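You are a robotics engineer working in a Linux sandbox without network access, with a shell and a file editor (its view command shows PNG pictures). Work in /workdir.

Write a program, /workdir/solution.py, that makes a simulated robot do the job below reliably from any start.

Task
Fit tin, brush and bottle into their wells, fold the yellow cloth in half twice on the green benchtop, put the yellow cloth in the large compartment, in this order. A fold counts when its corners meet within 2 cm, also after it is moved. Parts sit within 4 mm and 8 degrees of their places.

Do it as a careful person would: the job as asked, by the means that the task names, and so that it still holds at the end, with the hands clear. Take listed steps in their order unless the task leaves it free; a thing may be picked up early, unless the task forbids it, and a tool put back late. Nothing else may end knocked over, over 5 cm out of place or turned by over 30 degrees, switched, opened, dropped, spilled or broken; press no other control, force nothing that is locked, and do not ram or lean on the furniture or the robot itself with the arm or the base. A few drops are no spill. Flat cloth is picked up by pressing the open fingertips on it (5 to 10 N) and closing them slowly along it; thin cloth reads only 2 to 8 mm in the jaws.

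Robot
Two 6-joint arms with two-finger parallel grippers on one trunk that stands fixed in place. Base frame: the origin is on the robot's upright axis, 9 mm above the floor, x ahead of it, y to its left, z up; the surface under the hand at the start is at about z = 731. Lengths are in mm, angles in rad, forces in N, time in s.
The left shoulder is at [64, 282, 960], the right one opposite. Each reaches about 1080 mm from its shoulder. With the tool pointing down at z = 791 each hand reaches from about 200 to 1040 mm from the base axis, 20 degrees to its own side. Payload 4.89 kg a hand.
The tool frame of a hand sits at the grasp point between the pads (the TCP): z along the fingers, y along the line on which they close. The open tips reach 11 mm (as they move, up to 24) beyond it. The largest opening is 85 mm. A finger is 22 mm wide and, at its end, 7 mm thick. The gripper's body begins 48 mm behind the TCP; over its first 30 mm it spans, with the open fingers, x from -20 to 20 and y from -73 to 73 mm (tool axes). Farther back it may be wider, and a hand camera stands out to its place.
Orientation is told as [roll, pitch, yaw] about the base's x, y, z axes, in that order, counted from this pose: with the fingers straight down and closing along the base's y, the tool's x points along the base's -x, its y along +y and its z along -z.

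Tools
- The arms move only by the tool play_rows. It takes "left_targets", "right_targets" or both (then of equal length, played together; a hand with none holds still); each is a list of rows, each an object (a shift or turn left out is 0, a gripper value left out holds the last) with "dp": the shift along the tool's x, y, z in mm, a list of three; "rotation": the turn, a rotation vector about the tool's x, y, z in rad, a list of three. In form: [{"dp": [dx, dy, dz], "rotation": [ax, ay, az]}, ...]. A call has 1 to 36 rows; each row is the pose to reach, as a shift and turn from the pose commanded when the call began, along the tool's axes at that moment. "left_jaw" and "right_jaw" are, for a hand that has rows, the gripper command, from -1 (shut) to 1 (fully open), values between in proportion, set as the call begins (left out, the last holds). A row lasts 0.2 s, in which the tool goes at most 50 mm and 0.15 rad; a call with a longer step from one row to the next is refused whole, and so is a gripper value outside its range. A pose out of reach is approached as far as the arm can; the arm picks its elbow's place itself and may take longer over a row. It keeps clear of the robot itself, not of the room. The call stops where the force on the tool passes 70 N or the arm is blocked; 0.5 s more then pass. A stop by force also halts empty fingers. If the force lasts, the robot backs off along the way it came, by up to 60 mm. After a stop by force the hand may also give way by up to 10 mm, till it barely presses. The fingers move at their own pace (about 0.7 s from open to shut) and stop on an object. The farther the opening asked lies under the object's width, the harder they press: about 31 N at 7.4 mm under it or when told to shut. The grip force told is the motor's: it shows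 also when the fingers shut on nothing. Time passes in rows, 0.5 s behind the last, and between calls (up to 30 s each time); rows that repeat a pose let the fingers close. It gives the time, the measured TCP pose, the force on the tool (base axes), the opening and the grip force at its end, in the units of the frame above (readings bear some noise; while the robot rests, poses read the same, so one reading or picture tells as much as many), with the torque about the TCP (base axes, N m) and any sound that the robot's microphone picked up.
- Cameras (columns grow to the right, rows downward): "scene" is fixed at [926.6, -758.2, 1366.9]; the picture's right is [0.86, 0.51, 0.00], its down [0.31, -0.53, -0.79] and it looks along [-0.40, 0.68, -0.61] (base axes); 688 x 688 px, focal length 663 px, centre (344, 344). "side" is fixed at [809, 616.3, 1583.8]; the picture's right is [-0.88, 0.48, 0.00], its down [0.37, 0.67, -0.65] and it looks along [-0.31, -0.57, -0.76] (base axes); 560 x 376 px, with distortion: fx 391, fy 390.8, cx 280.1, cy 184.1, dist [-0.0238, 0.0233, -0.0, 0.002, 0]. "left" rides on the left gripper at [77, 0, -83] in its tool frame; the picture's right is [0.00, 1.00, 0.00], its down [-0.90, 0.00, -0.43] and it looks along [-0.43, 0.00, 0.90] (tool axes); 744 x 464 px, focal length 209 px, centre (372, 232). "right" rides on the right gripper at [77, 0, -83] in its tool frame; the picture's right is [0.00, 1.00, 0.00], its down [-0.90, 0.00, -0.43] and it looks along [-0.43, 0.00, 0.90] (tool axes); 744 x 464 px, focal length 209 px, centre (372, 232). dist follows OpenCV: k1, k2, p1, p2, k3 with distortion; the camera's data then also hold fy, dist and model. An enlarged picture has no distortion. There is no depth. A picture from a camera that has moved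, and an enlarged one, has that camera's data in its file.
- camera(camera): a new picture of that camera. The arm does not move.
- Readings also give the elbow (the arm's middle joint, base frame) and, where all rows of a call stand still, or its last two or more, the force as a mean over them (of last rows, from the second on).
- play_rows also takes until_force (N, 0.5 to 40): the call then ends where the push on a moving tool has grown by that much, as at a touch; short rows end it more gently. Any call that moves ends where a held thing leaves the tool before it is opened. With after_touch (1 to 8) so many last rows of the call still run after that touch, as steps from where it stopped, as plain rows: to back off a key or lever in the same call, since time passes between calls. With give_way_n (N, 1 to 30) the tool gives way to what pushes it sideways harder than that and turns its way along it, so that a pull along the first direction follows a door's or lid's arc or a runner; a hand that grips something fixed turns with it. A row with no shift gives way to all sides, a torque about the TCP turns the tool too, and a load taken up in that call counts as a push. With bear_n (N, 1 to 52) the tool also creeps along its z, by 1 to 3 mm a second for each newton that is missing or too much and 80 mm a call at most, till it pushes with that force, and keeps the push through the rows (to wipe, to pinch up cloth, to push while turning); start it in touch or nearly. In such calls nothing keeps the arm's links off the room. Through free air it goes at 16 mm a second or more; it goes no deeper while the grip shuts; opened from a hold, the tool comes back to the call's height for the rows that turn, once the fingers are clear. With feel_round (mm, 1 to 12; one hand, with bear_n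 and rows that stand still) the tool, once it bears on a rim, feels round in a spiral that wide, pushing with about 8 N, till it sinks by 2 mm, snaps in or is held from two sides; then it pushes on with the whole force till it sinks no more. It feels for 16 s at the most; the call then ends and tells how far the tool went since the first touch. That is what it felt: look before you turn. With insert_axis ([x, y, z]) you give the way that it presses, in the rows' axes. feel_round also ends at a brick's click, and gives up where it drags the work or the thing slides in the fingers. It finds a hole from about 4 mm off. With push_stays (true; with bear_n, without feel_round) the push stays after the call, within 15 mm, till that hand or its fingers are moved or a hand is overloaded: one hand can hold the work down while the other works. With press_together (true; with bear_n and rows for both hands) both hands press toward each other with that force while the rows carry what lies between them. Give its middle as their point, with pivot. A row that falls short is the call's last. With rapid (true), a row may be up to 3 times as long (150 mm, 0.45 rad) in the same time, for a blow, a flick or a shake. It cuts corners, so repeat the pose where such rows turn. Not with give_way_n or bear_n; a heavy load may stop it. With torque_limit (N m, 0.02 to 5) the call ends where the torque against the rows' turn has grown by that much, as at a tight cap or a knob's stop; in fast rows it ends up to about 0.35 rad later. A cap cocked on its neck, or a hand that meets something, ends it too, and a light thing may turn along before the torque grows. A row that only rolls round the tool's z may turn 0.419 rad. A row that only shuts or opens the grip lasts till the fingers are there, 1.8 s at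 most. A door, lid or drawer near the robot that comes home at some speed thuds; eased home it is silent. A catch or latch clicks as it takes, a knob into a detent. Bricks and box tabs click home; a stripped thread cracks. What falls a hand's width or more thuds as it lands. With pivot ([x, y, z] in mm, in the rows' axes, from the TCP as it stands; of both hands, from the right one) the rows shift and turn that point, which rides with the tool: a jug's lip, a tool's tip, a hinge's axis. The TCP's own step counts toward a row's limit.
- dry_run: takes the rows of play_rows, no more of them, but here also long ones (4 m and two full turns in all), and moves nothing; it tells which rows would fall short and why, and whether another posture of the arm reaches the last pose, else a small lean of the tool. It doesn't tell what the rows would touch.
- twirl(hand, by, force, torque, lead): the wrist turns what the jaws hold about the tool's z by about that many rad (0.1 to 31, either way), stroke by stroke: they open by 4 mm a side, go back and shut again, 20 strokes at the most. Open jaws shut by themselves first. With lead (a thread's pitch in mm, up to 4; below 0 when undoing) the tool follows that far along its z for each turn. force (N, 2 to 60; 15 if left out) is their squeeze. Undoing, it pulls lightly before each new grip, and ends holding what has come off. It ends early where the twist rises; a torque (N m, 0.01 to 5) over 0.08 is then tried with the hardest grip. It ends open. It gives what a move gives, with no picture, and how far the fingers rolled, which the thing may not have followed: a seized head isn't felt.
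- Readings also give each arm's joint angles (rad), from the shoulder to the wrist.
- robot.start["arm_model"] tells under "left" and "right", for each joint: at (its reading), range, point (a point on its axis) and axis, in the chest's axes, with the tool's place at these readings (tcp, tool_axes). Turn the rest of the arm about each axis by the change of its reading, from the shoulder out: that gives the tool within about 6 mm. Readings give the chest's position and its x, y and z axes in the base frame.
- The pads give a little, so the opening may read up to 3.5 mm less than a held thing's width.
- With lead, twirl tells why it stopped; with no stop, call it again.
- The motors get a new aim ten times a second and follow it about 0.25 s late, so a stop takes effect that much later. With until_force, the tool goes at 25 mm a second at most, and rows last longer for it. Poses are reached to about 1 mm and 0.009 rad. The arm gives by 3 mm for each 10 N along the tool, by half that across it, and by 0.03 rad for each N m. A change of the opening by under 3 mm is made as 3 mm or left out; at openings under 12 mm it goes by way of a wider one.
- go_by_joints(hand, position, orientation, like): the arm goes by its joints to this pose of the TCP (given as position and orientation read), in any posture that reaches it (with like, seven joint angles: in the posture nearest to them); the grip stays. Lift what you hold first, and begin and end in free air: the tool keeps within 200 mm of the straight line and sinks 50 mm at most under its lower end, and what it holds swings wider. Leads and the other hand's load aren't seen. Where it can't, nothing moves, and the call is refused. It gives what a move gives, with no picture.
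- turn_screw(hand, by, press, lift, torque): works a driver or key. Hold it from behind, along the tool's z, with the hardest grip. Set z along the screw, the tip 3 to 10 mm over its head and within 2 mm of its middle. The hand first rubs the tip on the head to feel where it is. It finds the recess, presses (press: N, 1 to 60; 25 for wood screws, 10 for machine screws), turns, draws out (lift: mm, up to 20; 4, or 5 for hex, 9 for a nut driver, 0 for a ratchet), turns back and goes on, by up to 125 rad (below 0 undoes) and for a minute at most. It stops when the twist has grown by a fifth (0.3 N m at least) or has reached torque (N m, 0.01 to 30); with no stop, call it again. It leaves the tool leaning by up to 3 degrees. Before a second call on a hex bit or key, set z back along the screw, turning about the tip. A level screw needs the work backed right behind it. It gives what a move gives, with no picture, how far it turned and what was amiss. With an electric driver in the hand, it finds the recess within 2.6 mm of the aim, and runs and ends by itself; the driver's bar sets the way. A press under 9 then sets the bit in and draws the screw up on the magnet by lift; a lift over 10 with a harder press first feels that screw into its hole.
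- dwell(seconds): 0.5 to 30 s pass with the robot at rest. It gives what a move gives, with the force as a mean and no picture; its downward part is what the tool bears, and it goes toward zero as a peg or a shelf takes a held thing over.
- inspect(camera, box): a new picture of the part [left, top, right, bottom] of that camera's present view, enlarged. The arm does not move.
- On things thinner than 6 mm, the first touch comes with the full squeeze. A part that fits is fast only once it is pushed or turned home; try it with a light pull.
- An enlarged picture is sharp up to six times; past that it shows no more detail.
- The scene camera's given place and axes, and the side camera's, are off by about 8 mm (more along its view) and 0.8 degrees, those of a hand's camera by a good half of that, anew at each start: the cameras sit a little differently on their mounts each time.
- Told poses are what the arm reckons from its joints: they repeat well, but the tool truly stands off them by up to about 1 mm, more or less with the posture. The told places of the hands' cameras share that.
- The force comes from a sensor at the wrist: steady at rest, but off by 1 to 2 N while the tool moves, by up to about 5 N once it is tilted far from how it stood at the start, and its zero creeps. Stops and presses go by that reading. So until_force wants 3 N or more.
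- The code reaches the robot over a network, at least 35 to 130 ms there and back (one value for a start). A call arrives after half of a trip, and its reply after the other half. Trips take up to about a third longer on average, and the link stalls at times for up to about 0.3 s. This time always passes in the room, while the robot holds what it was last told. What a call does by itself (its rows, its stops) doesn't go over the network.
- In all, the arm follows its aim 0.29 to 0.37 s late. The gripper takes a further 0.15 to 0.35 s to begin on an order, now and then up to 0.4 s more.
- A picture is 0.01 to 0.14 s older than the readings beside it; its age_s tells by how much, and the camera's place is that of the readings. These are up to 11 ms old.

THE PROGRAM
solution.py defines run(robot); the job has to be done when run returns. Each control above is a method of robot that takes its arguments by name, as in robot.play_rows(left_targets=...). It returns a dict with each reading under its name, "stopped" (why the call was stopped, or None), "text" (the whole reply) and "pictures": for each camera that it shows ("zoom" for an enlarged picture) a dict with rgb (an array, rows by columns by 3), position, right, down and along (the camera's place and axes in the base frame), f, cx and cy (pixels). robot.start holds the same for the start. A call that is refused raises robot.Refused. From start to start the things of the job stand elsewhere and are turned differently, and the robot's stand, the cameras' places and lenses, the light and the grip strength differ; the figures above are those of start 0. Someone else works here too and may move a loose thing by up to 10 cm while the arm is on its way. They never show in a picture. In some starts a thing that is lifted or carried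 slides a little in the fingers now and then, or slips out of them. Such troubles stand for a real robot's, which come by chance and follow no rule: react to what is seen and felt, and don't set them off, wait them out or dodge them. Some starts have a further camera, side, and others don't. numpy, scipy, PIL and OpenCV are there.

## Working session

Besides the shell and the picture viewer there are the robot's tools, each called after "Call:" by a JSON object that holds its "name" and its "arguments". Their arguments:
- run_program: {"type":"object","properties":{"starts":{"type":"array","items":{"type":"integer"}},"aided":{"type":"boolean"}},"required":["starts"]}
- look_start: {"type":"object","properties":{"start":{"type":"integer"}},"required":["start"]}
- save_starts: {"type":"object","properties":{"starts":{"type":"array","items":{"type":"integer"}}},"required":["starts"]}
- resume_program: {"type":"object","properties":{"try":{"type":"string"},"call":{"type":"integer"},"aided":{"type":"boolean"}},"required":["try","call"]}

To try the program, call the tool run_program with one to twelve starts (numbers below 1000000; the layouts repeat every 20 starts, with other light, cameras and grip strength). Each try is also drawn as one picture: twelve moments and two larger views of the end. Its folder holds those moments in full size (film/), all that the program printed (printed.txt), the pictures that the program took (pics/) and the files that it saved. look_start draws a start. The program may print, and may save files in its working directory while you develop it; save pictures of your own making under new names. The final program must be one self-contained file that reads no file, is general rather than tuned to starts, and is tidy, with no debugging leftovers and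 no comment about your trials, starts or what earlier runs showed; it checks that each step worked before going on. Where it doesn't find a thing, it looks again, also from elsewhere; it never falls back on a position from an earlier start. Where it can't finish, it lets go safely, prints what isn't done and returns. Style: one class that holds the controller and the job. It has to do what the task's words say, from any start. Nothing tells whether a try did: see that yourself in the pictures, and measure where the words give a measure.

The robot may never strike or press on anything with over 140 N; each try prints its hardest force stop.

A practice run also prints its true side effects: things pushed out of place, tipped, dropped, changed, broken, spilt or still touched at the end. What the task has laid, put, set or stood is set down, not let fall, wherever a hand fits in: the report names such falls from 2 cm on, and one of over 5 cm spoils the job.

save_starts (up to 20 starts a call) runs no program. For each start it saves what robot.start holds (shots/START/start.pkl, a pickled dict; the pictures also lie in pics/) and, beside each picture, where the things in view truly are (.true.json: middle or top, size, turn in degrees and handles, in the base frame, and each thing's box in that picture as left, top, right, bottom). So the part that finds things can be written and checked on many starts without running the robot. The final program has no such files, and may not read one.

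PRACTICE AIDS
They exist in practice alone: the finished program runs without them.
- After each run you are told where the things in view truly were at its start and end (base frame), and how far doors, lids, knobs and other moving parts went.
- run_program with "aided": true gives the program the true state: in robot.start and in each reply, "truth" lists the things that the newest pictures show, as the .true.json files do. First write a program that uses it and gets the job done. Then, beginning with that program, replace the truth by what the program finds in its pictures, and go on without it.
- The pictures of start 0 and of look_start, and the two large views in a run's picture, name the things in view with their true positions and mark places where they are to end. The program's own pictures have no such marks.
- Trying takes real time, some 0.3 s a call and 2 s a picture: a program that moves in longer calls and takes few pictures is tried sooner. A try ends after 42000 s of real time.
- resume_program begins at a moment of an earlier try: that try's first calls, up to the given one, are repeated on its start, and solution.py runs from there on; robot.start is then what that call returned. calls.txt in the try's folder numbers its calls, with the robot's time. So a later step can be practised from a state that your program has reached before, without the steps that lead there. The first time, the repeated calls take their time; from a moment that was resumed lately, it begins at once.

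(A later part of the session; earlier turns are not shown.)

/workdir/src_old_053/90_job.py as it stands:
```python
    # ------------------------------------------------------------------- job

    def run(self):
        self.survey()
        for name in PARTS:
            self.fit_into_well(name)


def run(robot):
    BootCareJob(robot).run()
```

View /workdir/shots/7/pics/000_scene.png

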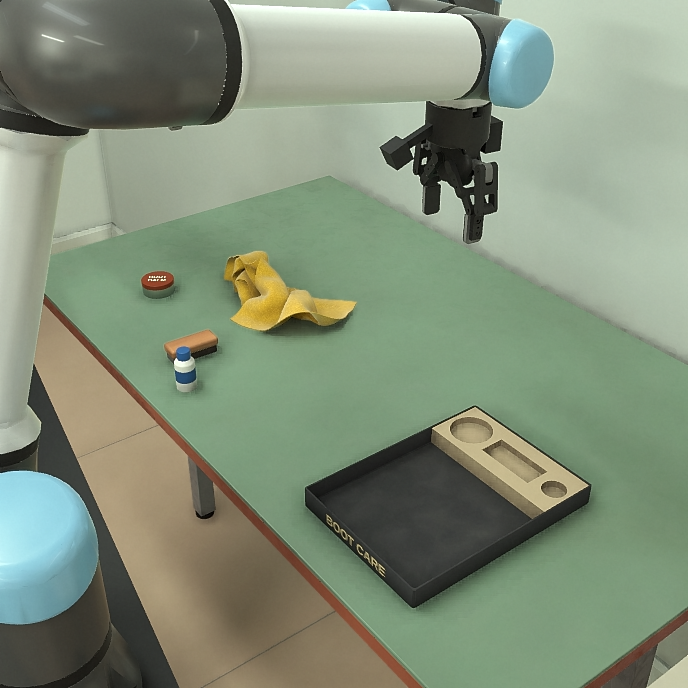

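```bash
cd /workdir && wc -l src/* && cat src/00_head.py src/10_motion.py
```

```text
  167 src/00_head.py
  151 src/10_motion.py
  147 src/20_camera.py
  134 src/30_survey.py
  327 src/40_parts.py
  299 src/50_spread.py
  173 src/60_fold.py
   50 src/90_job.py
 1448 total
"""Packs a boot-care box: tin, brush and bottle go into their wells, then the yellow cloth is
spread, folded in half twice and laid into the large compartment.

Lengths are in mm, angles in rad. A hand's pose is [x, y, z, yaw, lean_x, lean_y]: the fingers
point down, leaning toward the horizontal vector `lean` by its length. A place on the bench is
[x, y, angle].
"""
import cv2
import numpy as np
from scipy import ndimage
from scipy.optimize import least_squares
from scipy.spatial.transform import Rotation

HANDS = ("left", "right")
SIDE = {"left": 1.0, "right": -1.0}
OTHER = {"left": "right", "right": "left"}
OPEN = 85.0
BENCH_AREA = ((700.0, 0.0), (450.0, 900.0))  # middle and half size of the area in which things are looked for

# The box, measured from the middle of its insert: first toward the insert's outer long side,
# then along the insert toward the tin's well.
INSERT_HALF = (40.0, 103.0)
INSERT_HEIGHT, FLOOR_HEIGHT = 28.0, 4.0
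BOX_MIDDLE, BOX_HALF = (-103.0, 0.0), (146.0, 106.0)
COMPARTMENT_MIDDLE, COMPARTMENT_HALF = (-143.0, 0.0), 102.0
WELL_DEPTH = 10.0

# half: half length and half width of the outline seen from above, which lies at `outline_z`;
# width: across the jaws; tips: height of the fingertips over the part's foot while it is held.
PARTS = {
    "tin": dict(half=(28.0, 28.0), outline_z=21.5, height=25.0, width=56.0, tips=13.5,
                well=68.0, well_half=(29.0, 29.0)),
    "brush": dict(half=(40.0, 17.0), outline_z=22.0, height=28.0, width=34.0, tips=13.0,
                  well=-12.0, well_half=(18.0, 41.0)),
    "bottle": dict(half=(10.0, 10.0), outline_z=61.5, height=66.0, width=30.0, tips=18.0,
                   well=-81.0, well_half=(16.0, 16.0)),
}
# The same for parts that have fallen over, with the quarter turns that set them upright.
FALLEN = {
    "tin": dict(outline_z=23.0, height=25.0, width=56.0, tips=6.0, turns=2),
    "brush": dict(outline_z=32.0, height=34.0, width=80.0, tips=6.0, turns=1),
    "bottle": dict(outline_z=22.0, height=30.0, width=30.0, tips=6.0, turns=1),
}
CARRYING_HEIGHT = 18.0

HEAP_HEIGHT = 85.0
CLOTH_SIDE = 305.0
LAYING_LEAN = 0.7
PINCH_GAP, PINCH_DEPTH = 44.0, 32.0
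MOST_SHORTFALL = 13.5  # how far a layer may end from the rim near corners that are to meet

FOLDS = (dict(offset=0.0, insets=(14.0, 14.0), yaws=(-np.pi / 2, -np.pi / 2), splays=(0.0, 0.0), stretch=2.0, gap=44, force=7, thinnest=(1.0, 1.0), turns=(1.1, 0.9, 0.7), lying=-0.65, open_corners=[2, 3]),
         dict(offset=0.0, insets=(14.0, 14.0), yaws=(-np.pi / 2, np.pi / 2), splays=(0.3, 0.05), stretch=1.0, gap=44, force=18, thinnest=(3.8, 2.0), turns=(1.0, 0.7, 0.4), lying=0.7, open_corners=[2]))
LAYING_WAY = ((170, 160, 0.5), (50, 100, 0.8), (-48, 36, 1.0), (-62, 15, 1.0))

# The closed corner's way around the compartment's middle: ahead, aside, height and turn. The cloth
# trails along the near wall and is then swung square.
STOWING_WAY = ((-45, 230, 55, -1.5), (-48, 120, 62, -1.5), (-45, -68, 62, -1.4), (10, -72, 50, -1.0),
               (56, -62, 30, -0.75), (70, -70, 14, -0.75))


def vec(*values):
    return np.array(values, float)


def norm(v):
    return np.linalg.norm(v, axis=-1)


def unit(v):
    return np.asarray(v, float) / np.maximum(norm(v), 1e-9)[..., None]


def heading(angle):
    return vec(np.cos(angle), np.sin(angle))


def bearing(v):
    return np.arctan2(v[1], v[0])


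def wrap(angle, period=2 * np.pi):
    return (angle + period / 2) % period - period / 2


def turned(points, angle):
    return np.asarray(points, float) @ np.array([heading(angle), heading(angle + np.pi / 2)])


def placed(points, place):
    return turned(points, place[2]) + place[:2]


def rectangle(half):
    return np.array([(-1, -1), (1, -1), (1, 1), (-1, 1)]) * np.asarray(half, float)


def pose(xy, z, yaw=0.0, lean=(0.0, 0.0)):
    return vec(xy[0], xy[1], z, yaw, lean[0], lean[1])


def at_height(q, z):
    return pose(q, z, q[3], q[4:])


def drawn_back(q, distance):
    """The pose moved against the direction in which its fingers point."""
    return q - np.append(distance * tool_axes(q)[:, 2], np.zeros(3))


def tool_axes(q):
    turn = Rotation.from_rotvec([q[5], -q[4], 0]) * Rotation.from_rotvec([0, 0, q[3]])
    return turn.as_matrix() @ np.diag([-1.0, 1.0, -1.0])


def tip_length(opening):
    """How far the fingertips reach beyond the grasp point at this opening."""
    return np.interp(opening, [0, 20, 40, 60, 85], [23.8, 24.1, 22.3, 18.8, 10.8])


def contour(points):
    return np.ascontiguousarray(points, np.float32)


def extent(points):
    """The middle, the short side and the long side of the smallest rectangle around the points."""
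    corners = np.float64(cv2.boxPoints(cv2.minAreaRect(contour(points))))
    return corners.mean(axis=0), *sorted((corners[1] - corners[0], corners[2] - corners[1]), key=norm)


def area_around(points, margin):
    return (points.max(axis=0) + points.min(axis=0)) / 2, np.ptp(points, axis=0) / 2 + margin


def resampled(polygon, step):
    """Evenly spaced points along a closed polygon, counter-clockwise."""
    if cv2.contourArea(contour(polygon), oriented=True) < 0:
        polygon = polygon[::-1]
    ring = np.vstack([polygon, polygon[:1]])
    along = np.append(0, np.cumsum(norm(np.diff(ring, axis=0))))
    marks = np.arange(0, along[-1] - step / 2, step)
    return np.column_stack([np.interp(marks, along, coordinate) for coordinate in ring.T])


def depth_inside(polygon, point):
    """Distance of a point from a polygon's rim, negative outside."""
    return cv2.pointPolygonTest(contour(polygon), (float(point[0]), float(point[1])), True)


class BootCareJob:
    """The controller and the job. A step that cannot be finished raises RuntimeError."""

    def __init__(self, robot):
        self.robot = robot
        self.reading = robot.start
        self.asked = dict.fromkeys(HANDS, OPEN)
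        self.mount = {hand: np.zeros(6) for hand in HANDS}
        self.bench_z = 740.0
        self.bench = None
        self.box = None
        self.places = {}
        self.seated = []
        self.heap = None
        self.stage = None
        self.let_go_at = [vec(0, 0)]
        self.stowed = False

    # ------------------------------------------------------------------ arms

    def where(self, hand):
        """The measured pose; its yaw is counted along the wrist's own range of turn."""
        turn = Rotation.from_euler("xyz", self.reading[hand + "_orientation"]).as_matrix()
        lean = unit(-turn[:2, 2]) * np.arccos(np.clip(turn[2, 2], -1, 1))
        ahead = Rotation.from_rotvec([-lean[1], lean[0], 0]).apply(turn[:, 0])
        joints = self.reading[hand + "_joint angles"]
        rough = SIDE[hand] * (joints[6] - joints[0])
        position = self.reading[hand + "_position"]
        return pose(position, position[2], rough + wrap(bearing(ahead) - rough), lean)

    def opening(self, hand):
        return self.reading[hand + "_width"]

    def arm_base(self, hand):
        return vec(*self.robot.start["arm_model"][hand]["point"][0][:2])

    def arm_bearing(self, hand, xy):
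        """The direction in which the arm stretches when its wrist stands over xy."""
        away = xy[:2] - self.arm_base(hand)
        return bearing(away) + SIDE[hand] * np.arcsin(134 / max(norm(away), 135))

    def spare_reach(self, hand, q):
        """How much farther the arm could stretch or fold at this pose."""
        along = tool_axes(q)[:, 2]
        wrist = q[:3] - 242 * along
        angle = self.arm_bearing(hand, wrist)
        wrist = wrist - 100 * unit(np.cross([*heading(angle + np.pi / 2), 0], -along))
        out = (wrist[:2] - self.arm_base(hand)) @ heading(angle)
        stretch = np.hypot(out, wrist[2] - 960)
        return min(805 - stretch, stretch - 220, out - 80)

    def handier(self, xy):
        return max(HANDS, key=lambda hand: self.spare_reach(hand, self.tip_pose(xy, 0, 0)))

    def easy_yaw(self, hand, xy, yaw, period=np.pi):
        """Of the yaws that equal `yaw` up to `period`, the one that twists the wrist least."""
        straight = self.arm_bearing(hand, xy)
        return straight + wrap(yaw - straight, period)

    def rows_for(self, hand, path):
        start, rows, turn = self.where(hand), [], np.zeros(3)
        axes = tool_axes(start)
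        for q in path:
            short = Rotation.from_matrix(axes.T @ tool_axes(q)).as_rotvec()
            turn = min(short, short - 2 * np.pi * unit(short), key=lambda way: norm(way - turn))
            rows.append(dict(dp=(axes.T @ (q[:3] - start[:3])).tolist(), rotation=turn.tolist()))
        return rows

    def play(self, paths, jaws=None, **options):
        """Plays lists of poses, one pose a row; tells whether all of them ran."""
        self.asked.update(jaws or {})
        for first in range(0, max(max(map(len, paths.values())) - 1, 1), 35):
            call = {hand + "_targets": self.rows_for(hand, path[first:first + 36]) for hand, path in paths.items()}
            for hand, opening in (jaws or {}).items():
                call[hand + "_jaw"] = float(np.clip(2 * opening / OPEN - 1, -1, 1))
            try:
                self.reading = self.robot.play_rows(**call, **options)
            except self.robot.Refused:  # the arm fell short of the rows before these
                return False
            if self.reading["stopped"]:
                return False
        return True

    def paths_through(self, goals, step, turn_step):
        """For each hand the poses, at most `step` apart, that lead through its goals in step with the other."""
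        ways = np.array([np.vstack([self.where(hand), goal]) for hand, goal in goals.items()]).swapaxes(0, 1)
        rows = []
        for start, end in zip(ways, ways[1:]):
            change = end - start
            turn = abs(change[:, 3]) + norm(change[:, 4:])
            count = int(np.ceil(max(norm(change[:, :3]).max() / step, turn.max() / turn_step, 1)))
            rows += [start + change * (i + 1) / count for i in range(count)]
        return {hand: [row[i] for row in rows] for i, hand in enumerate(goals)}

    def move(self, goals, step=40.0, jaws=None, rest=0, **options):
        paths = self.paths_through(goals, step, 0.4 if options.get("rapid") else 0.13)
        return self.play({hand: path + path[-1:] * rest for hand, path in paths.items()}, jaws, **options)

    def can_move(self, goals):
        """Whether the arms get through these poses without meeting a limit or each other."""
        paths = self.paths_through(goals, 120, 0.4)
        reply = self.robot.dry_run(**{hand + "_targets": self.rows_for(hand, path[:36]) for hand, path in paths.items()})
        return "fall short" not in reply["text"]

    def fingertips(self, hand):
        return drawn_back(self.where(hand), -tip_length(0))[:3] - [0, 0, self.bench_z]

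    def tip_pose(self, xy, height, yaw, lean=(0.0, 0.0)):
        """The pose at which the shut fingertips are at xy, `height` over the bench."""
        return drawn_back(pose(xy, self.bench_z + height, yaw, lean), tip_length(0))

    def reaching(self, hand, xy, height, yaw, lean=(0.0, 0.0), across=None):
        """A tip pose that leans as far as the arm needs to get there, if given only along `across`."""
        outward = unit(xy - self.arm_base(hand))
        if across is not None:
            outward = across * np.sign(across @ outward)
        straight = self.arm_bearing(hand, xy)
        yaw = straight + np.clip(yaw - straight, -2.8, 2.8)
        for more in np.arange(0, 1.0 if across is None else 0.35, 0.02):
            q = self.tip_pose(xy, height, yaw, lean + more * outward)
            if self.spare_reach(hand, q) > 15:
                break
        return q

    def settle(self, hand, goal):
        """Goes to a pose and corrects what is left of the error."""
        for _ in range(3):
            free = self.move({hand: goal}, step=20, rest=1, until_force=8)
            error = self.where(hand) - goal
            if not free or (norm(error[:2]) < 0.35 and abs(error[3:]).max() < 0.007):
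                break

    def grip(self, jaws, rows=5, **options):
        return self.play({hand: [self.where(hand)] * rows for hand in jaws}, jaws, **options)

    def touch_down(self, hand, lowest, force=4.0, step=4.0):
        """Lowers the hand until it touches something; tells whether it did."""
        return not self.move({hand: at_height(self.where(hand), lowest)}, step, until_force=force)

    def rise(self, hand, height, step=40.0):
        here = self.where(hand)
        if here[2] < self.bench_z + height - 3:
            return self.move({hand: at_height(here, self.bench_z + height)}, step)
        return True

    def rest_pose(self, hand):
        outward = SIDE[hand] * 0.7
        xy = self.arm_base(hand) + 450 * heading(outward)
        return pose(xy, self.bench_z + 280, self.arm_bearing(hand, xy))

    def way_to(self, hand, goal):
        """Poses that lead an empty hand to a goal over everything that stands on the bench."""
        here, safe = self.where(hand), self.bench_z + 130
        if norm(goal[:2] - here[:2]) < 12:
            return [here, here, goal]
        return [at_height(here, max(here[2], safe)), at_height(goal, max(goal[2], safe)), goal]

    def withdraw(self, *hands):
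        ways = {hand: self.way_to(hand, self.rest_pose(hand)) for hand in hands
                if norm((self.where(hand) - self.rest_pose(hand))[:3]) > 30}
        if ways:
            self.move(ways, step=48)

    def travel(self, hand, goal, opening=None, rest=0):
        """Takes an empty hand to a pose, once the other arm has withdrawn to its side."""
        self.withdraw(OTHER[hand])
        jaws = None if opening is None else {hand: opening}
        return self.move({hand: self.way_to(hand, goal)}, step=48, jaws=jaws, rest=rest)
```

```bash
cd /workdir && cat src/60_fold.py src/90_job.py
```

```text
    # ------------------------------------------------------- folding the cloth

    def fold_paths(self, fold, corners, splay, turn, lean):
        """For each hand the poses that pinch its end of the cloth's midline, lift it, swing it by `turn`
        against the stage and lay it down."""
        right, left = (corners[0] + corners[1]) / 2, (corners[2] + corners[3]) / 2
        start = vec(*(right + left) / 2, bearing(left - right) - np.pi / 2)
        start[:2] = placed((fold["offset"], 0), start)
        end = vec(*placed((0, -60), self.stage), self.stage[2] + turn)
        laying = [vec(*placed((ahead, 0), end), end[2], height, laid) for ahead, height, laid in LAYING_WAY]
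        swing = np.linspace(vec(*start, laying[0][3], 0), laying[0], 7)
        stops = [(stop[:3], *stop[3:]) for stop in (vec(*start, 0, 0), vec(*start, 40, 0), *swing, *laying[1:])]
        paths = {}
        for hand, inset, yaw, inward in zip(HANDS, fold["insets"], fold["yaws"], np.add(fold["splays"], (0, splay))):
            aside = norm(left - right) / 2 - inset
            paths[hand] = [self.reaching(hand, placed((0, SIDE[hand] * (aside + min(height, fold["stretch"]))), place),
                                         height + 11 * inward, place[2] + yaw,
                                         turned((laid * lean, -SIDE[hand] * inward), place[2]), heading(place[2] + np.pi / 2))
                           for place, height, laid in stops]
        return paths

    def plan_fold(self, fold, corners):
        """Paths along which the two arms get past each other."""
        for lean in LAYING_LEAN * vec(1, 0.6, 0):
            for splay in (0.0, 0.15, 0.3):
                for turn in fold["turns"]:
                    paths = self.fold_paths(fold, corners, splay, turn, lean)
                    approaches = self.approaches({hand: path[0] for hand, path in paths.items()})
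                    if self.can_move({hand: approaches[hand] + path + self.way_off(path[-1]) for hand, path in paths.items()}):
                        return paths
        return None

    def pinch_ridge(self, fold, grips):
        """Pinches up both ends of the midline, and again with a firmer push where layers were missed.
        Tells whether both hands hold all layers."""
        missing = list(grips)
        for force in fold["force"] + vec(0, 4, 8, 8):
            if force > fold["force"]:
                self.grip(dict.fromkeys(missing, fold["gap"]), bear_n=7)
            self.pinch({hand: grips[hand] for hand in missing}, fold["gap"], force=force)
            missing = [hand for hand, least in zip(HANDS, fold["thinnest"]) if not self.has_cloth(hand, least)]
            if not missing:
                break
        return not missing

    def fold_over(self, fold, corners):
        """Pinches up a ridge along the cloth's midline, lifts it until both halves hang side by side, and
        lays them down together. Tells whether they were laid."""
        self.withdraw(*HANDS)
        paths = self.plan_fold(fold, corners)
        if paths is None:
            return False
        held = self.pinch_ridge(fold, {hand: path[0] for hand, path in paths.items()})
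        for first, last, step in ((1, 2, 8), (2, 9, 20), (9, None, 145)):
            held = (held and self.move({hand: path[first:last] for hand, path in paths.items()}, step, rest=2, rapid=step > 50)
                    and all(map(self.has_cloth, HANDS)))
        if held:
            self.release(HANDS)
        else:
            self.give_up_hold()
        return held

    def pat(self, corners, index):
        """Presses a corner of the folded cloth flat, step by step toward its tip."""
        tip = corners[index]
        outward = unit(unit(tip - corners[[index - 1, index - 3]]).sum(axis=0))
        hand = self.handier(tip)
        for spot in tip - np.outer((40, 22, 8), outward):
            if self.wall_distance(spot) > 19:
                q = self.reaching(hand, spot, self.ground(spot) + 4, self.easy_yaw(hand, tip, bearing(outward)))
                self.press_on({hand: q}, 3, force=15)
                self.move({hand: drawn_back(q, 30)}, step=10)
        self.draw_off([hand])

    def layer_edges(self, view, outline):
        """Points along the edges of layers that show within the cloth's outline: thin straight lines
        that stand out from its weave."""
        cell = 0.5
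        colours, points = self.plan_view(view, *area_around(outline, 5), self.bench_z + 3, cell)
        depth = ndimage.distance_transform_edt(self.region(outline, points)) * cell
        shade, inside = np.log(colours[..., 0] + colours[..., 1]), np.float32(depth > 2)
        smooth = cv2.GaussianBlur(shade * inside, (0, 0), 3) / (cv2.GaussianBlur(inside, (0, 0), 3) + 1e-6)
        offsets, lines = np.dstack(np.mgrid[-20:21, -20:21]) * cell, np.zeros(depth.shape, bool)
        for angle in np.arange(0, np.pi, np.pi / 18):
            across, along = np.moveaxis(turned(offsets, angle), -1, 0)
            bell = np.exp(-(across / 0.8) ** 2 / 2 - (along / 4.0) ** 2 / 2)
            strength = np.hypot(*(cv2.filter2D(inside * (shade - smooth), -1, np.float32(bell * wave(1.6 * across)))
                                  for wave in (np.cos, np.sin)))
            lines |= strength > 6 * np.median(strength[depth > 4])
        edges = self.blobs(lines & (depth > 4), points, least=8)
        return np.vstack([outline] + [edge for edge in edges if cv2.minEnclosingCircle(edge)[1] > 8])

    def pull(self, pin, way, distance):
        """One fingertip pins the lower layers beside the top one while the closing jaws draw that along."""
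        hand, across = self.handier(pin), turned(way, np.pi / 2)
        yaw = self.easy_yaw(hand, pin, bearing(across))
        self.press_on({hand: self.reaching(hand, pin - 35 * way, 4, yaw, -0.02 * way, across)}, 70, force=6)
        steps = int(distance / 6) + 1
        for opening in np.linspace(70, 70 - distance, steps + 1)[1:]:
            self.move({hand: self.where(hand) + pose(way * distance / steps / 2, 0)}, jaws={hand: opening}, rest=2, bear_n=6)
        self.draw_off([hand])

    def judge_fold(self, fold, outline, view):
        """The folded cloth's corners; by how much it is too wide or out of shape; and, near its open
        corners, the point where a layer falls shortest of the rim."""
        corners, stray = self.cloth_corners(outline)
        widths = norm(corners[fold["targets"]] - corners[fold["carried"]])
        width = max(widths.mean(), *(widths[np.isin(fold["targets"], fold["open_corners"])] - 1))
        edges = self.layer_edges(view, outline)
        depths = np.array([depth_inside(corners, point) for point in edges])
        near = norm(edges[:, None] - corners[fold["open_corners"]]).min(axis=1) < 60
        excess = max(2 * (width - fold["widest"]), 144 - widths.min(), stray - 17, depths.max() - 48)
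        return corners, excess, edges[np.argmax(depths * near)]

    def true_up(self, fold, expected, leeway):
        """Checks a fold and draws a short top layer out. Gives the corners if they meet, else None."""
        for pulls_left in (3, 2, 1, 0):
            corners, excess, shortest = self.judge_fold(fold, *self.see_cloth(expected))
            shortfall = depth_inside(corners, shortest)
            if max(excess, shortfall - MOST_SHORTFALL) < leeway:
                return corners
            if not (pulls_left and MOST_SHORTFALL < shortfall < 35 and excess < 12):
                return None
            rim = resampled(corners, 0.5)
            way = unit(rim[norm(rim - shortest).argmin()] - shortest)
            corner = corners[norm(corners - shortest).argmin()]
            along = unit(shortest + shortfall * way - corner)
            self.pull(corner + 27 * along - 9 * way, way, shortfall)
            expected = corners

    def fold_twice(self, expected, leeway):
        """Spreads the cloth and folds it. Gives the corners of the packet, or None if it came out badly."""
        made, corners = 0, self.spread(expected)
        for _ in range(5):
            if corners is None or made == len(FOLDS):
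                return corners
            made += self.fold_over(FOLDS[made], corners)
            corners = self.true_up(FOLDS[made - 1], corners, leeway) if made else self.spread(corners)
        return None

    def draw_in(self, closed, outward):
        """Takes the folded cloth by its closed corner and draws it over the rim into the large compartment.
        Gives the place where it let go."""
        hold, middle = closed - 11 * outward, vec(*placed(COMPARTMENT_MIDDLE, self.box), self.box[2])
        yaw = self.easy_yaw("right", hold, bearing(outward), 2 * np.pi)
        way = [self.tip_pose(placed((ahead, aside), middle), height, yaw + wrap(self.box[2] + turn - yaw))
               for ahead, aside, height, turn in STOWING_WAY]
        aside = turned(hold - middle[:2], -middle[2])[1]
        passed = sum(stop[1] > aside - 20 for stop in STOWING_WAY[:3])
        if self.pinch({"right": self.tip_pose(hold, self.ground(hold), yaw)}, 46):
            if self.move({"right": [self.tip_pose(hold, 48, yaw)] + way[passed:3]}, step=15):
                self.move({"right": way[3:]}, step=15, until_force=8)
        hold = self.fingertips("right")[:2]
        self.release(["right"])
        return hold

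    def stow(self, corners, leeway):
        """Puts the folded cloth into the large compartment. Tells whether it lies there with its corners met."""
        closed, outward = corners[0], unit(corners[0] - corners[2])
        for _ in range(4):
            if self.wall_distance(closed - 11 * outward) < 32:
                break
            hold = self.draw_in(closed, outward)
            self.measure_box()
            outline, view = self.see_cloth(corners + hold - corners[0])
            reach = abs(turned(outline - self.box[:2], -self.box[2]) - COMPARTMENT_MIDDLE).max(axis=1)
            if reach.max() < COMPARTMENT_HALF + 5 and np.sum(reach > COMPARTMENT_HALF - 3) < 10:
                corners, excess, shortest = self.judge_fold(FOLDS[-1], outline, view)
                return max(excess - 7, depth_inside(corners, shortest) - MOST_SHORTFALL - 1.5) < leeway
            closed = min((outline[i] for i, _ in self.cloth_tips(outline)), key=lambda tip: norm(tip - hold), default=hold)
            outward = unit(closed - outline.mean(axis=0))
        return False

    # ------------------------------------------------------------------- job

    def pack_cloth(self):
        """Folds and stows the cloth; one whose corners do not meet is opened and folded afresh."""
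        self.choose_stage()
        for attempt in range(12):
            leeway = np.clip(attempt - 3, 0, 3)
            corners = self.fold_twice(self.stage_corners() if attempt else self.heap, leeway)
            if corners is not None:
                self.measure_box()
                self.stowed = self.stow(corners, leeway)
                if self.stowed:
                    return
            self.shake_out()
        raise RuntimeError("the cloth's corners would not meet")

    def pack_parts(self):
        """Fits the parts that are not in their wells, in their order."""
        self.seated = [name for name in self.seated if self.sits_in_well(name)]
        for name in PARTS:
            if name not in self.seated:
                self.fit_into_well(name)

    def clear_hands(self):
        """Sets down whatever is still held and takes both hands off the bench."""
        for hand in HANDS:
            if self.asked[hand] == 0 and self.opening(hand) > 1:
                self.touch_down(hand, self.bench_z + 25)
                self.let_go(hand)
        for hand in HANDS:
            self.withdraw(hand)

    def run(self):
        try:
            self.survey()
            self.pack_parts()
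            self.pack_parts()  # a later part may have jolted an earlier one
            self.pack_cloth()
            self.pack_parts()
        except (RuntimeError, self.robot.Refused) as trouble:
            undone = [f"fitting the {name} into its well" for name in PARTS if name not in self.seated]
            undone += [] if self.stowed else ["folding the cloth twice", "putting it into the large compartment"]
            print(f"Stopped, as {trouble}. Not done: {', '.join(undone)}.")
        finally:
            self.clear_hands()


def run(robot):
    BootCareJob(robot).run()
```

```bash
cd /workdir && cat src/50_spread.py
```

```text
    # ------------------------------------------------------ spreading the cloth

    def choose_stage(self):
        """The place for the spread cloth: on the bench, clear of the box and in reach of both hands."""
        angle, half = wrap(bearing(extent(self.bench)[2]) - np.pi / 2, np.pi), CLOTH_SIDE / 2

        def merit(stage):
            square = placed(rectangle((half, half)), stage)
            on_bench = min(depth_inside(self.bench, corner) for corner in square)
            off_box = -max(depth_inside(square, point) for point in resampled(self.box_outline(), 20))
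            reach = min(self.spare_reach(hand, self.tip_pose(placed((ahead, SIDE[hand] * 130), stage), 0, 0, lean))
                        for hand in HANDS for ahead, lean in ((half, (0, 0)), (-half, LAYING_LEAN * heading(angle))))
            return 3 * min(on_bench - 30, 0) + min(2 * (off_box - 100), 0.1 * (100 - off_box)) + min(reach, 60)

        places = [vec(*turned((x, y), angle), angle) for x in range(400, 760, 10) for y in range(-200, 300, 20)]
        self.stage = max(places, key=merit)

    def stage_corners(self):
        return placed(rectangle((CLOTH_SIDE / 2, CLOTH_SIDE / 2)), self.stage)

    def spot_cloth(self, view, area=BENCH_AREA, cell=2.0, share=0.5):
        """The cloth's outline in a view."""
        patches = self.cloth_patches(*self.plan_view(view, *area, self.bench_z + 3, cell), share)
        if not patches:
            return None
        return resampled(ndimage.gaussian_filter1d(resampled(patches[0], 1.0), 1.5, axis=0, mode="wrap"), 2.0)

    def see_cloth(self, expected):
        """The cloth's outline from above, and that view; `expected` holds points around which it should lie."""
        for _ in range(6):
            middle, short, long = extent(expected)
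            hand, period = self.handier(middle), np.pi if norm(long) > norm(short) + 60 else np.pi / 2
            self.travel(hand, self.vantage(hand, middle, np.clip(norm(short) + 170, 330, 500),
                                           self.easy_yaw(hand, middle, bearing(short), period)), OPEN, rest=2)
            view = self.look(hand)
            expected = outline = self.spot_cloth(view)
            if outline is None:
                expected = self.search("the cloth", self.spot_cloth)
                continue
            pixels = self.project(view, outline, self.bench_z) / view["centre"]
            if pixels.min() > 0.03 and pixels[:, 0].max() < 1.97 and pixels[:, 1].max() < 1.02:
                view = self.look(hand, outline + 30 * unit(outline - outline.mean(axis=0)), self.bench_z)
                sharper = self.spot_cloth(view, area_around(outline, 25), 1.0, share=0.2)
                return outline if sharper is None else sharper, view
        raise RuntimeError("the cloth could not be seen whole")

    @staticmethod
    def bends(outline, reach):
        """How far the outline turns left at each point, and its outward direction, over `reach` points."""
        ahead, behind = unit(np.roll(outline, -reach, axis=0) - outline), unit(outline - np.roll(outline, reach, axis=0))
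        return wrap(bearing(ahead.T) - bearing(behind.T)), unit(turned(ahead + behind, -np.pi / 2))

    def cloth_tips(self, outline):
        """The outline's points that could be corners: index and how much each looks like a true one."""
        fine, middle, wide = (self.bends(outline, reach)[0] for reach in (5, 12, 22))
        sharpness = fine + middle
        peaks = (sharpness == ndimage.maximum_filter1d(sharpness, 25, mode="wrap")) & (middle > 0.6)
        likeness = -abs(middle - 1.6) - 0.6 * abs(wide - 1.6) - 1.5 * np.maximum(1.3 - fine, 0)
        return [(index, likeness[index]) for index in np.flatnonzero(peaks)]

    def hold_pairs(self, outline):
        """Pairs of outline points to lift the cloth by, those first that look like the ends of one hem."""
        tips, pairs, count = self.cloth_tips(outline), [], len(outline)
        notches = np.maximum(-self.bends(outline, 6)[0] - 0.15, 0) / 6
        for first, first_likeness in tips:
            for second, second_likeness in tips:
                between = np.arange(first, first + (second - first) % count) % count
                length = 2.0 * len(between)
                hem = np.interp(length - CLOTH_SIDE, [-150, -40, -8, 15, 70], [-1.5, -0.6, 0, 0, -1.5])
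                hem = max(hem - notches[between].sum(), -2)
                repeated = all(norm(outline[[first, second]] - spot).min() < 60 for spot in self.let_go_at)
                if 140 < norm(outline[first] - outline[second]) < CLOTH_SIDE + 40:
                    pairs.append((first_likeness + second_likeness + hem - 0.7 * repeated, first, second))
        return [list(pair[1:]) for pair in sorted(pairs, reverse=True)]

    def wall_distance(self, xy):
        """How far a point is from the box's walls and its insert."""
        return min(abs(depth_inside(self.box_outline(), xy)), -depth_inside(self.insert_top(), xy))

    def pinch_pose(self, hand, point, outward, inset, away_from=None):
        """The pose whose jaws close across the cloth's rim at a point, or None if the hand cannot work there."""
        xy, across = point - inset * outward, turned(outward, np.pi / 2)
        yaw = self.easy_yaw(hand, xy, bearing(across))
        if away_from is not None and norm(away_from - xy) < 230 and heading(yaw) @ unit(away_from - xy) < -0.2:
            yaw = self.easy_yaw(hand, xy, yaw + np.pi, 2 * np.pi)
        q = self.reaching(hand, xy, 0, yaw, across=across)
        clear = self.wall_distance(xy) > 45 and depth_inside(self.bench, xy) > 15
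        return q if clear and self.spare_reach(hand, q) > 10 and abs(q[3] - yaw) < 0.01 else None

    def approaches(self, grips):
        near = all(norm((self.where(hand) - q)[:3]) < 60 for hand, q in grips.items())
        return {hand: ([] if near else self.way_to(hand, drawn_back(q, 100))) + [drawn_back(q, 35)]
                for hand, q in grips.items()}

    def press_on(self, grips, gap, force):
        """Sets the fingertips down at these poses and presses them on the cloth."""
        self.withdraw(*(hand for hand in HANDS if hand not in grips and not self.has_cloth(hand)))
        self.move(self.approaches(grips), jaws=dict.fromkeys(grips, gap))
        self.move({hand: drawn_back(q, 6) for hand, q in grips.items()}, step=5, until_force=5)
        self.grip(dict.fromkeys(grips, gap), rows=6, bear_n=force)

    def pinch(self, grips, gap, force=7):
        """Presses the open fingertips on the cloth and shuts them. Gives the hands that hold it."""
        self.press_on(grips, gap, force)
        if force > 7:
            self.grip(dict.fromkeys(grips, 20), bear_n=force)
            self.grip(dict.fromkeys(grips, 20), rows=6, bear_n=5)
        if not self.grip(dict.fromkeys(grips, 0), rows=7, bear_n=min(force, 7)):
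            self.grip(dict.fromkeys(grips, 0), bear_n=min(force, 7))
        return [hand for hand in grips if self.has_cloth(hand)]

    def has_cloth(self, hand, thinnest=1.0):
        return self.asked[hand] == 0 and thinnest < self.opening(hand) < 30

    def way_off(self, q):
        clear = drawn_back(q, 50)
        return [clear, at_height(clear, max(clear[2], self.bench_z + 130))]

    def draw_off(self, hands):
        self.move({hand: self.way_off(self.where(hand)) for hand in hands}, step=17)

    def release(self, hands):
        """Opens the jaws a little and draws the fingers off the cloth."""
        self.grip(dict.fromkeys(hands, 24))
        self.draw_off(hands)

    def trail(self, hand, start, end, height):
        """Draws the cloth in one hand from over start down to end, and lets go."""
        yaw = self.where(hand)[3]
        self.move({hand: [self.reaching(hand, self.fingertips(hand)[:2], height, yaw),
                          self.reaching(hand, start, height, yaw), self.reaching(hand, end, 14, yaw)]}, step=25)
        self.release([hand])

    def give_up_hold(self):
        """Lets go after a two-handed hold has failed. Cloth that still hangs from a hand is trailed over the stage."""
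        holding = [hand for hand in HANDS if self.has_cloth(hand) and self.fingertips(hand)[2] > 50][:1]
        self.release([hand for hand in HANDS if hand not in holding])
        for hand in holding:
            self.withdraw(OTHER[hand])
            self.trail(hand, placed((0, -SIDE[hand] * 160), self.stage), placed((0, SIDE[hand] * 200), self.stage), 380)

    def lay_out(self):
        """Lifts the cloth by two corners, draws it taut, and lays it on the stage. Tells whether it was laid."""
        splay = np.pi / 4
        half, start = CLOTH_SIDE / 2, {hand: self.fingertips(hand)[:2] for hand in HANDS}
        swing = wrap(self.stage[2] + np.pi / 2 - bearing(start["left"] - start["right"]))
        yaws = {hand: self.where(hand)[3] + swing for hand in HANDS}

        def holding(hand, width, ahead, height, laid=0.0, last_lean=0.0):
            yaw = yaws[hand] + wrap(self.stage[2] + np.pi / 2 - yaws[hand], np.pi) - SIDE[hand] * laid * splay
            lean = (1 - laid) * vec(0, -SIDE[hand] * splay) + laid * last_lean * heading(-SIDE[hand] * splay)
            return self.reaching(hand, placed((ahead, SIDE[hand] * width / 2), self.stage), height, yaw,
                                 turned(lean, self.stage[2]))

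        slack = max(norm(start["left"] - start["right"]) - 10, 150)
        if self.move({hand: [self.reaching(hand, start[hand], 130, self.where(hand)[3]),
                             holding(hand, slack, half + 25, 335)] for hand in HANDS}, step=25, rest=2):
            self.move({hand: holding(hand, CLOTH_SIDE + 50, half + 25, 335) for hand in HANDS}, step=5, until_force=3)
        taut = norm(self.fingertips("left") - self.fingertips("right"))
        if taut > CLOTH_SIDE + 40 or not all(map(self.has_cloth, HANDS)):
            return False
        stops = ((half + 20, 305, 0), (half - 45, 225, 0.1), (55 - half, 40, 0.9), (25 - half, 15, 1))
        for lean in LAYING_LEAN * vec(1, 0.85, 0.7, 0.45, 0):
            paths = {hand: [holding(hand, taut - 8, *stop, lean) for stop in stops] for hand in HANDS}
            if self.can_move({hand: path + [drawn_back(path[-1], 50)] for hand, path in paths.items()}):
                break
        if not self.move(paths, step=25):
            return False
        self.let_go_at = [self.fingertips(hand)[:2] for hand in HANDS]
        self.release(HANDS)
        return True

    def lift_and_lay(self, points, outwards):
        """Takes the cloth at two points of its rim and lays it out. Tells whether the hands got there."""
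        self.withdraw(*HANDS)
        for order in (1, -1):
            leftward = heading(self.stage[2] + np.pi / 2)
            chosen = dict(zip(HANDS, np.argsort(-points @ leftward)[::order]))
            grips = {hand: self.pinch_pose(hand, points[i], outwards[i], 14, points[1 - i]) for hand, i in chosen.items()}
            if (unit(points[chosen["left"]] - points[chosen["right"]]) @ leftward > -0.35
                    and all(q is not None for q in grips.values()) and self.can_move(self.approaches(grips))):
                break
        else:
            return False
        self.let_go_at = points
        if len(self.pinch(grips, 44)) < 2 or not self.lay_out():
            self.give_up_hold()
        return True

    def loosen(self, outline):
        """One attempt at opening up the crumpled cloth. Gives points around which it lies afterwards."""
        outward, pairs = self.bends(outline, 14)[1], self.hold_pairs(outline)
        for pair in pairs[:1] if norm(outline.mean(axis=0) - self.stage[:2]) > 140 else pairs[:6]:
            if self.lift_and_lay(outline[pair], outward[pair]):
                return self.stage_corners()
        return self.fetch(outline, pairs[0] if pairs else range(0, len(outline), 10))

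    def fetch(self, outline, choices):
        """Drags the cloth onto the stage by the chosen point that leads the way."""
        outward, middle = self.bends(outline, 14)[1], outline.mean(axis=0)
        way = unit(self.stage[:2] - middle)
        for index in sorted(choices, key=lambda i: -outline[i] @ way) + list(np.argsort(-outline @ way)[::8]):
            for hand in sorted(HANDS, key=lambda h: norm(self.arm_base(h) - outline[index])):
                grip = self.pinch_pose(hand, outline[index], outward[index], 14)
                if grip is not None:
                    end = self.stage[:2] + 130 * way
                    if self.pinch({hand: grip}, 44):
                        self.trail(hand, end - 30 * way, end, 25)
                        return outline + 0.6 * (end - outline[index])
                    self.release([hand])
                    return outline
        raise RuntimeError("the cloth lies out of reach")

    def cloth_corners(self, outline, turn=0.0):
        """The corners (near right, far right, far left, near left, on a stage turned by `turn`) of the
        quadrilateral whose sides fit the outline, and how far the outline strays from it at the most."""
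        corners = np.float64(cv2.boxPoints(cv2.minAreaRect(contour(outline))))
        corners = corners[np.argsort(wrap(bearing((corners - corners.mean(axis=0)).T) - self.stage[2] - turn))]
        for _ in range(2):
            normals, offsets = [], []
            for start, end in zip(corners, np.roll(corners, -1, axis=0)):
                along, across = turned(outline - start, -bearing(end - start)).T
                on_side = (abs(along / norm(end - start) - 0.5) < 0.42) & (abs(across) < 45)
                if on_side.sum() < 10:
                    return corners, np.inf
                dx, dy, x, y = cv2.fitLine(contour(outline[on_side]), cv2.DIST_HUBER, 0, 0.01, 0.01)[:, 0]
                normals.append((-dy, dx))
                offsets.append(dx * y - dy * x)
            corners = np.array([np.linalg.lstsq([normals[i - 1], normals[i]], [offsets[i - 1], offsets[i]], rcond=None)[0]
                                for i in range(4)])
        strays = [abs(depth_inside(corners, point)) for point in outline]
        return corners, max(strays + [abs(depth_inside(outline, corner)) for corner in corners])

    def iron(self, strokes):
        """Flattens curled hems. A stroke is a start and a direction: one fingertip pins the cloth at
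        the start while the opening jaws push the other along."""
        grips = {}
        for hand, (start, outward) in strokes.items():
            across = turned(outward, np.pi / 2)
            grips[hand] = self.reaching(hand, start, 0, self.easy_yaw(hand, start, bearing(across)), 0.03 * outward, across)
        if len(grips) > 1 and not self.can_move(self.approaches(grips)):
            for hand in grips:
                self.iron({hand: strokes[hand]})
            return
        self.press_on(grips, 0, force=10)
        for opening in range(10, 71, 10):
            sink = min(tip_length(opening) - tip_length(opening - 10), 0)
            self.move({hand: self.where(hand) + pose(5 * outward, sink) for hand, (_, outward) in strokes.items()},
                      jaws=dict.fromkeys(grips, opening), rest=1, bear_n=10)
        self.move({hand: [self.where(hand) + pose(-2 * outward, 8), self.where(hand) + pose(-12 * outward, 26)]
                   for hand, (_, outward) in strokes.items()}, step=8, jaws=dict.fromkeys(grips, 52), rest=1)
        self.draw_off(grips)

    def on_stage(self, corners):
        return (norm(corners - self.stage_corners()).max() < 85
                and all(self.wall_distance(corner) > 45 and depth_inside(self.bench, corner) > 0 for corner in corners))

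    def spread(self, expected):
        """Works the cloth until it lies flat on the stage. Gives its corners, or None if it would not."""
        ironed, leeway = np.full(4, np.inf), 0.0
        for _ in range(16):
            outline = self.see_cloth(expected)[0]
            if self.ground(outline.mean(axis=0)) > 0:
                return None
            corners, stray = self.cloth_corners(outline)
            square = stray < 60 and abs(norm(corners - np.roll(corners, 1, axis=0)) - CLOTH_SIDE - 4).max() < 16
            bluntness = np.array([-depth_inside(outline, corner) for corner in corners])
            tips = outline[[norm(outline - corner).argmin() for corner in corners]]
            diagonals = unit(corners - corners.mean(axis=0))
            if square and self.on_stage(corners):
                if stray < 12 + leeway and bluntness.max() < (6 if np.isinf(ironed[0]) else 8 + leeway):
                    return corners
                curled = np.flatnonzero((bluntness > 6) & (bluntness < ironed - 3))
                for i in curled:
                    outward = unit(unit(corners[i] - tips[i]) + diagonals[i])
                    self.iron({self.handier(corners[i]): (corners[i] - max(60, 2 * bluntness[i] + 18) * outward, outward)})
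                if len(curled):
                    expected, ironed = corners, bluntness
                    continue
                leeway += 2.0
            expected, ironed = self.stage_corners(), np.full(4, np.inf)
            if not (square and self.lift_and_lay(tips[1:3], diagonals[1:3])):
                expected = self.loosen(outline)
        return None

    def shake_out(self):
        """Lifts the cloth by its top layer, so that it falls open, and trails it across the stage."""
        for _ in range(4):
            outline = self.see_cloth(self.stage_corners())[0]
            middle, corners = outline.mean(axis=0), self.cloth_corners(outline)[0]
            spots = np.vstack([middle + share * (outline[::8] - middle) for share in (0.2, 0.4, 0.6, 0.8)])
            spot = max(spots, key=lambda xy: min(self.wall_distance(xy) - 15, depth_inside(outline, xy), 35)
                       - 0.02 * norm(xy - corners[3]))
            hand = self.handier(spot)
            yaw = self.easy_yaw(hand, spot, self.box[2] + np.pi / 4)
            if self.wall_distance(spot) > 38 and self.pinch({hand: self.reaching(hand, spot, self.ground(spot), yaw)}, 50):
                self.trail(hand, placed((0, -SIDE[hand] * 120), self.stage), placed((0, SIDE[hand] * 180), self.stage), 400)
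                return
            self.release([hand])
```

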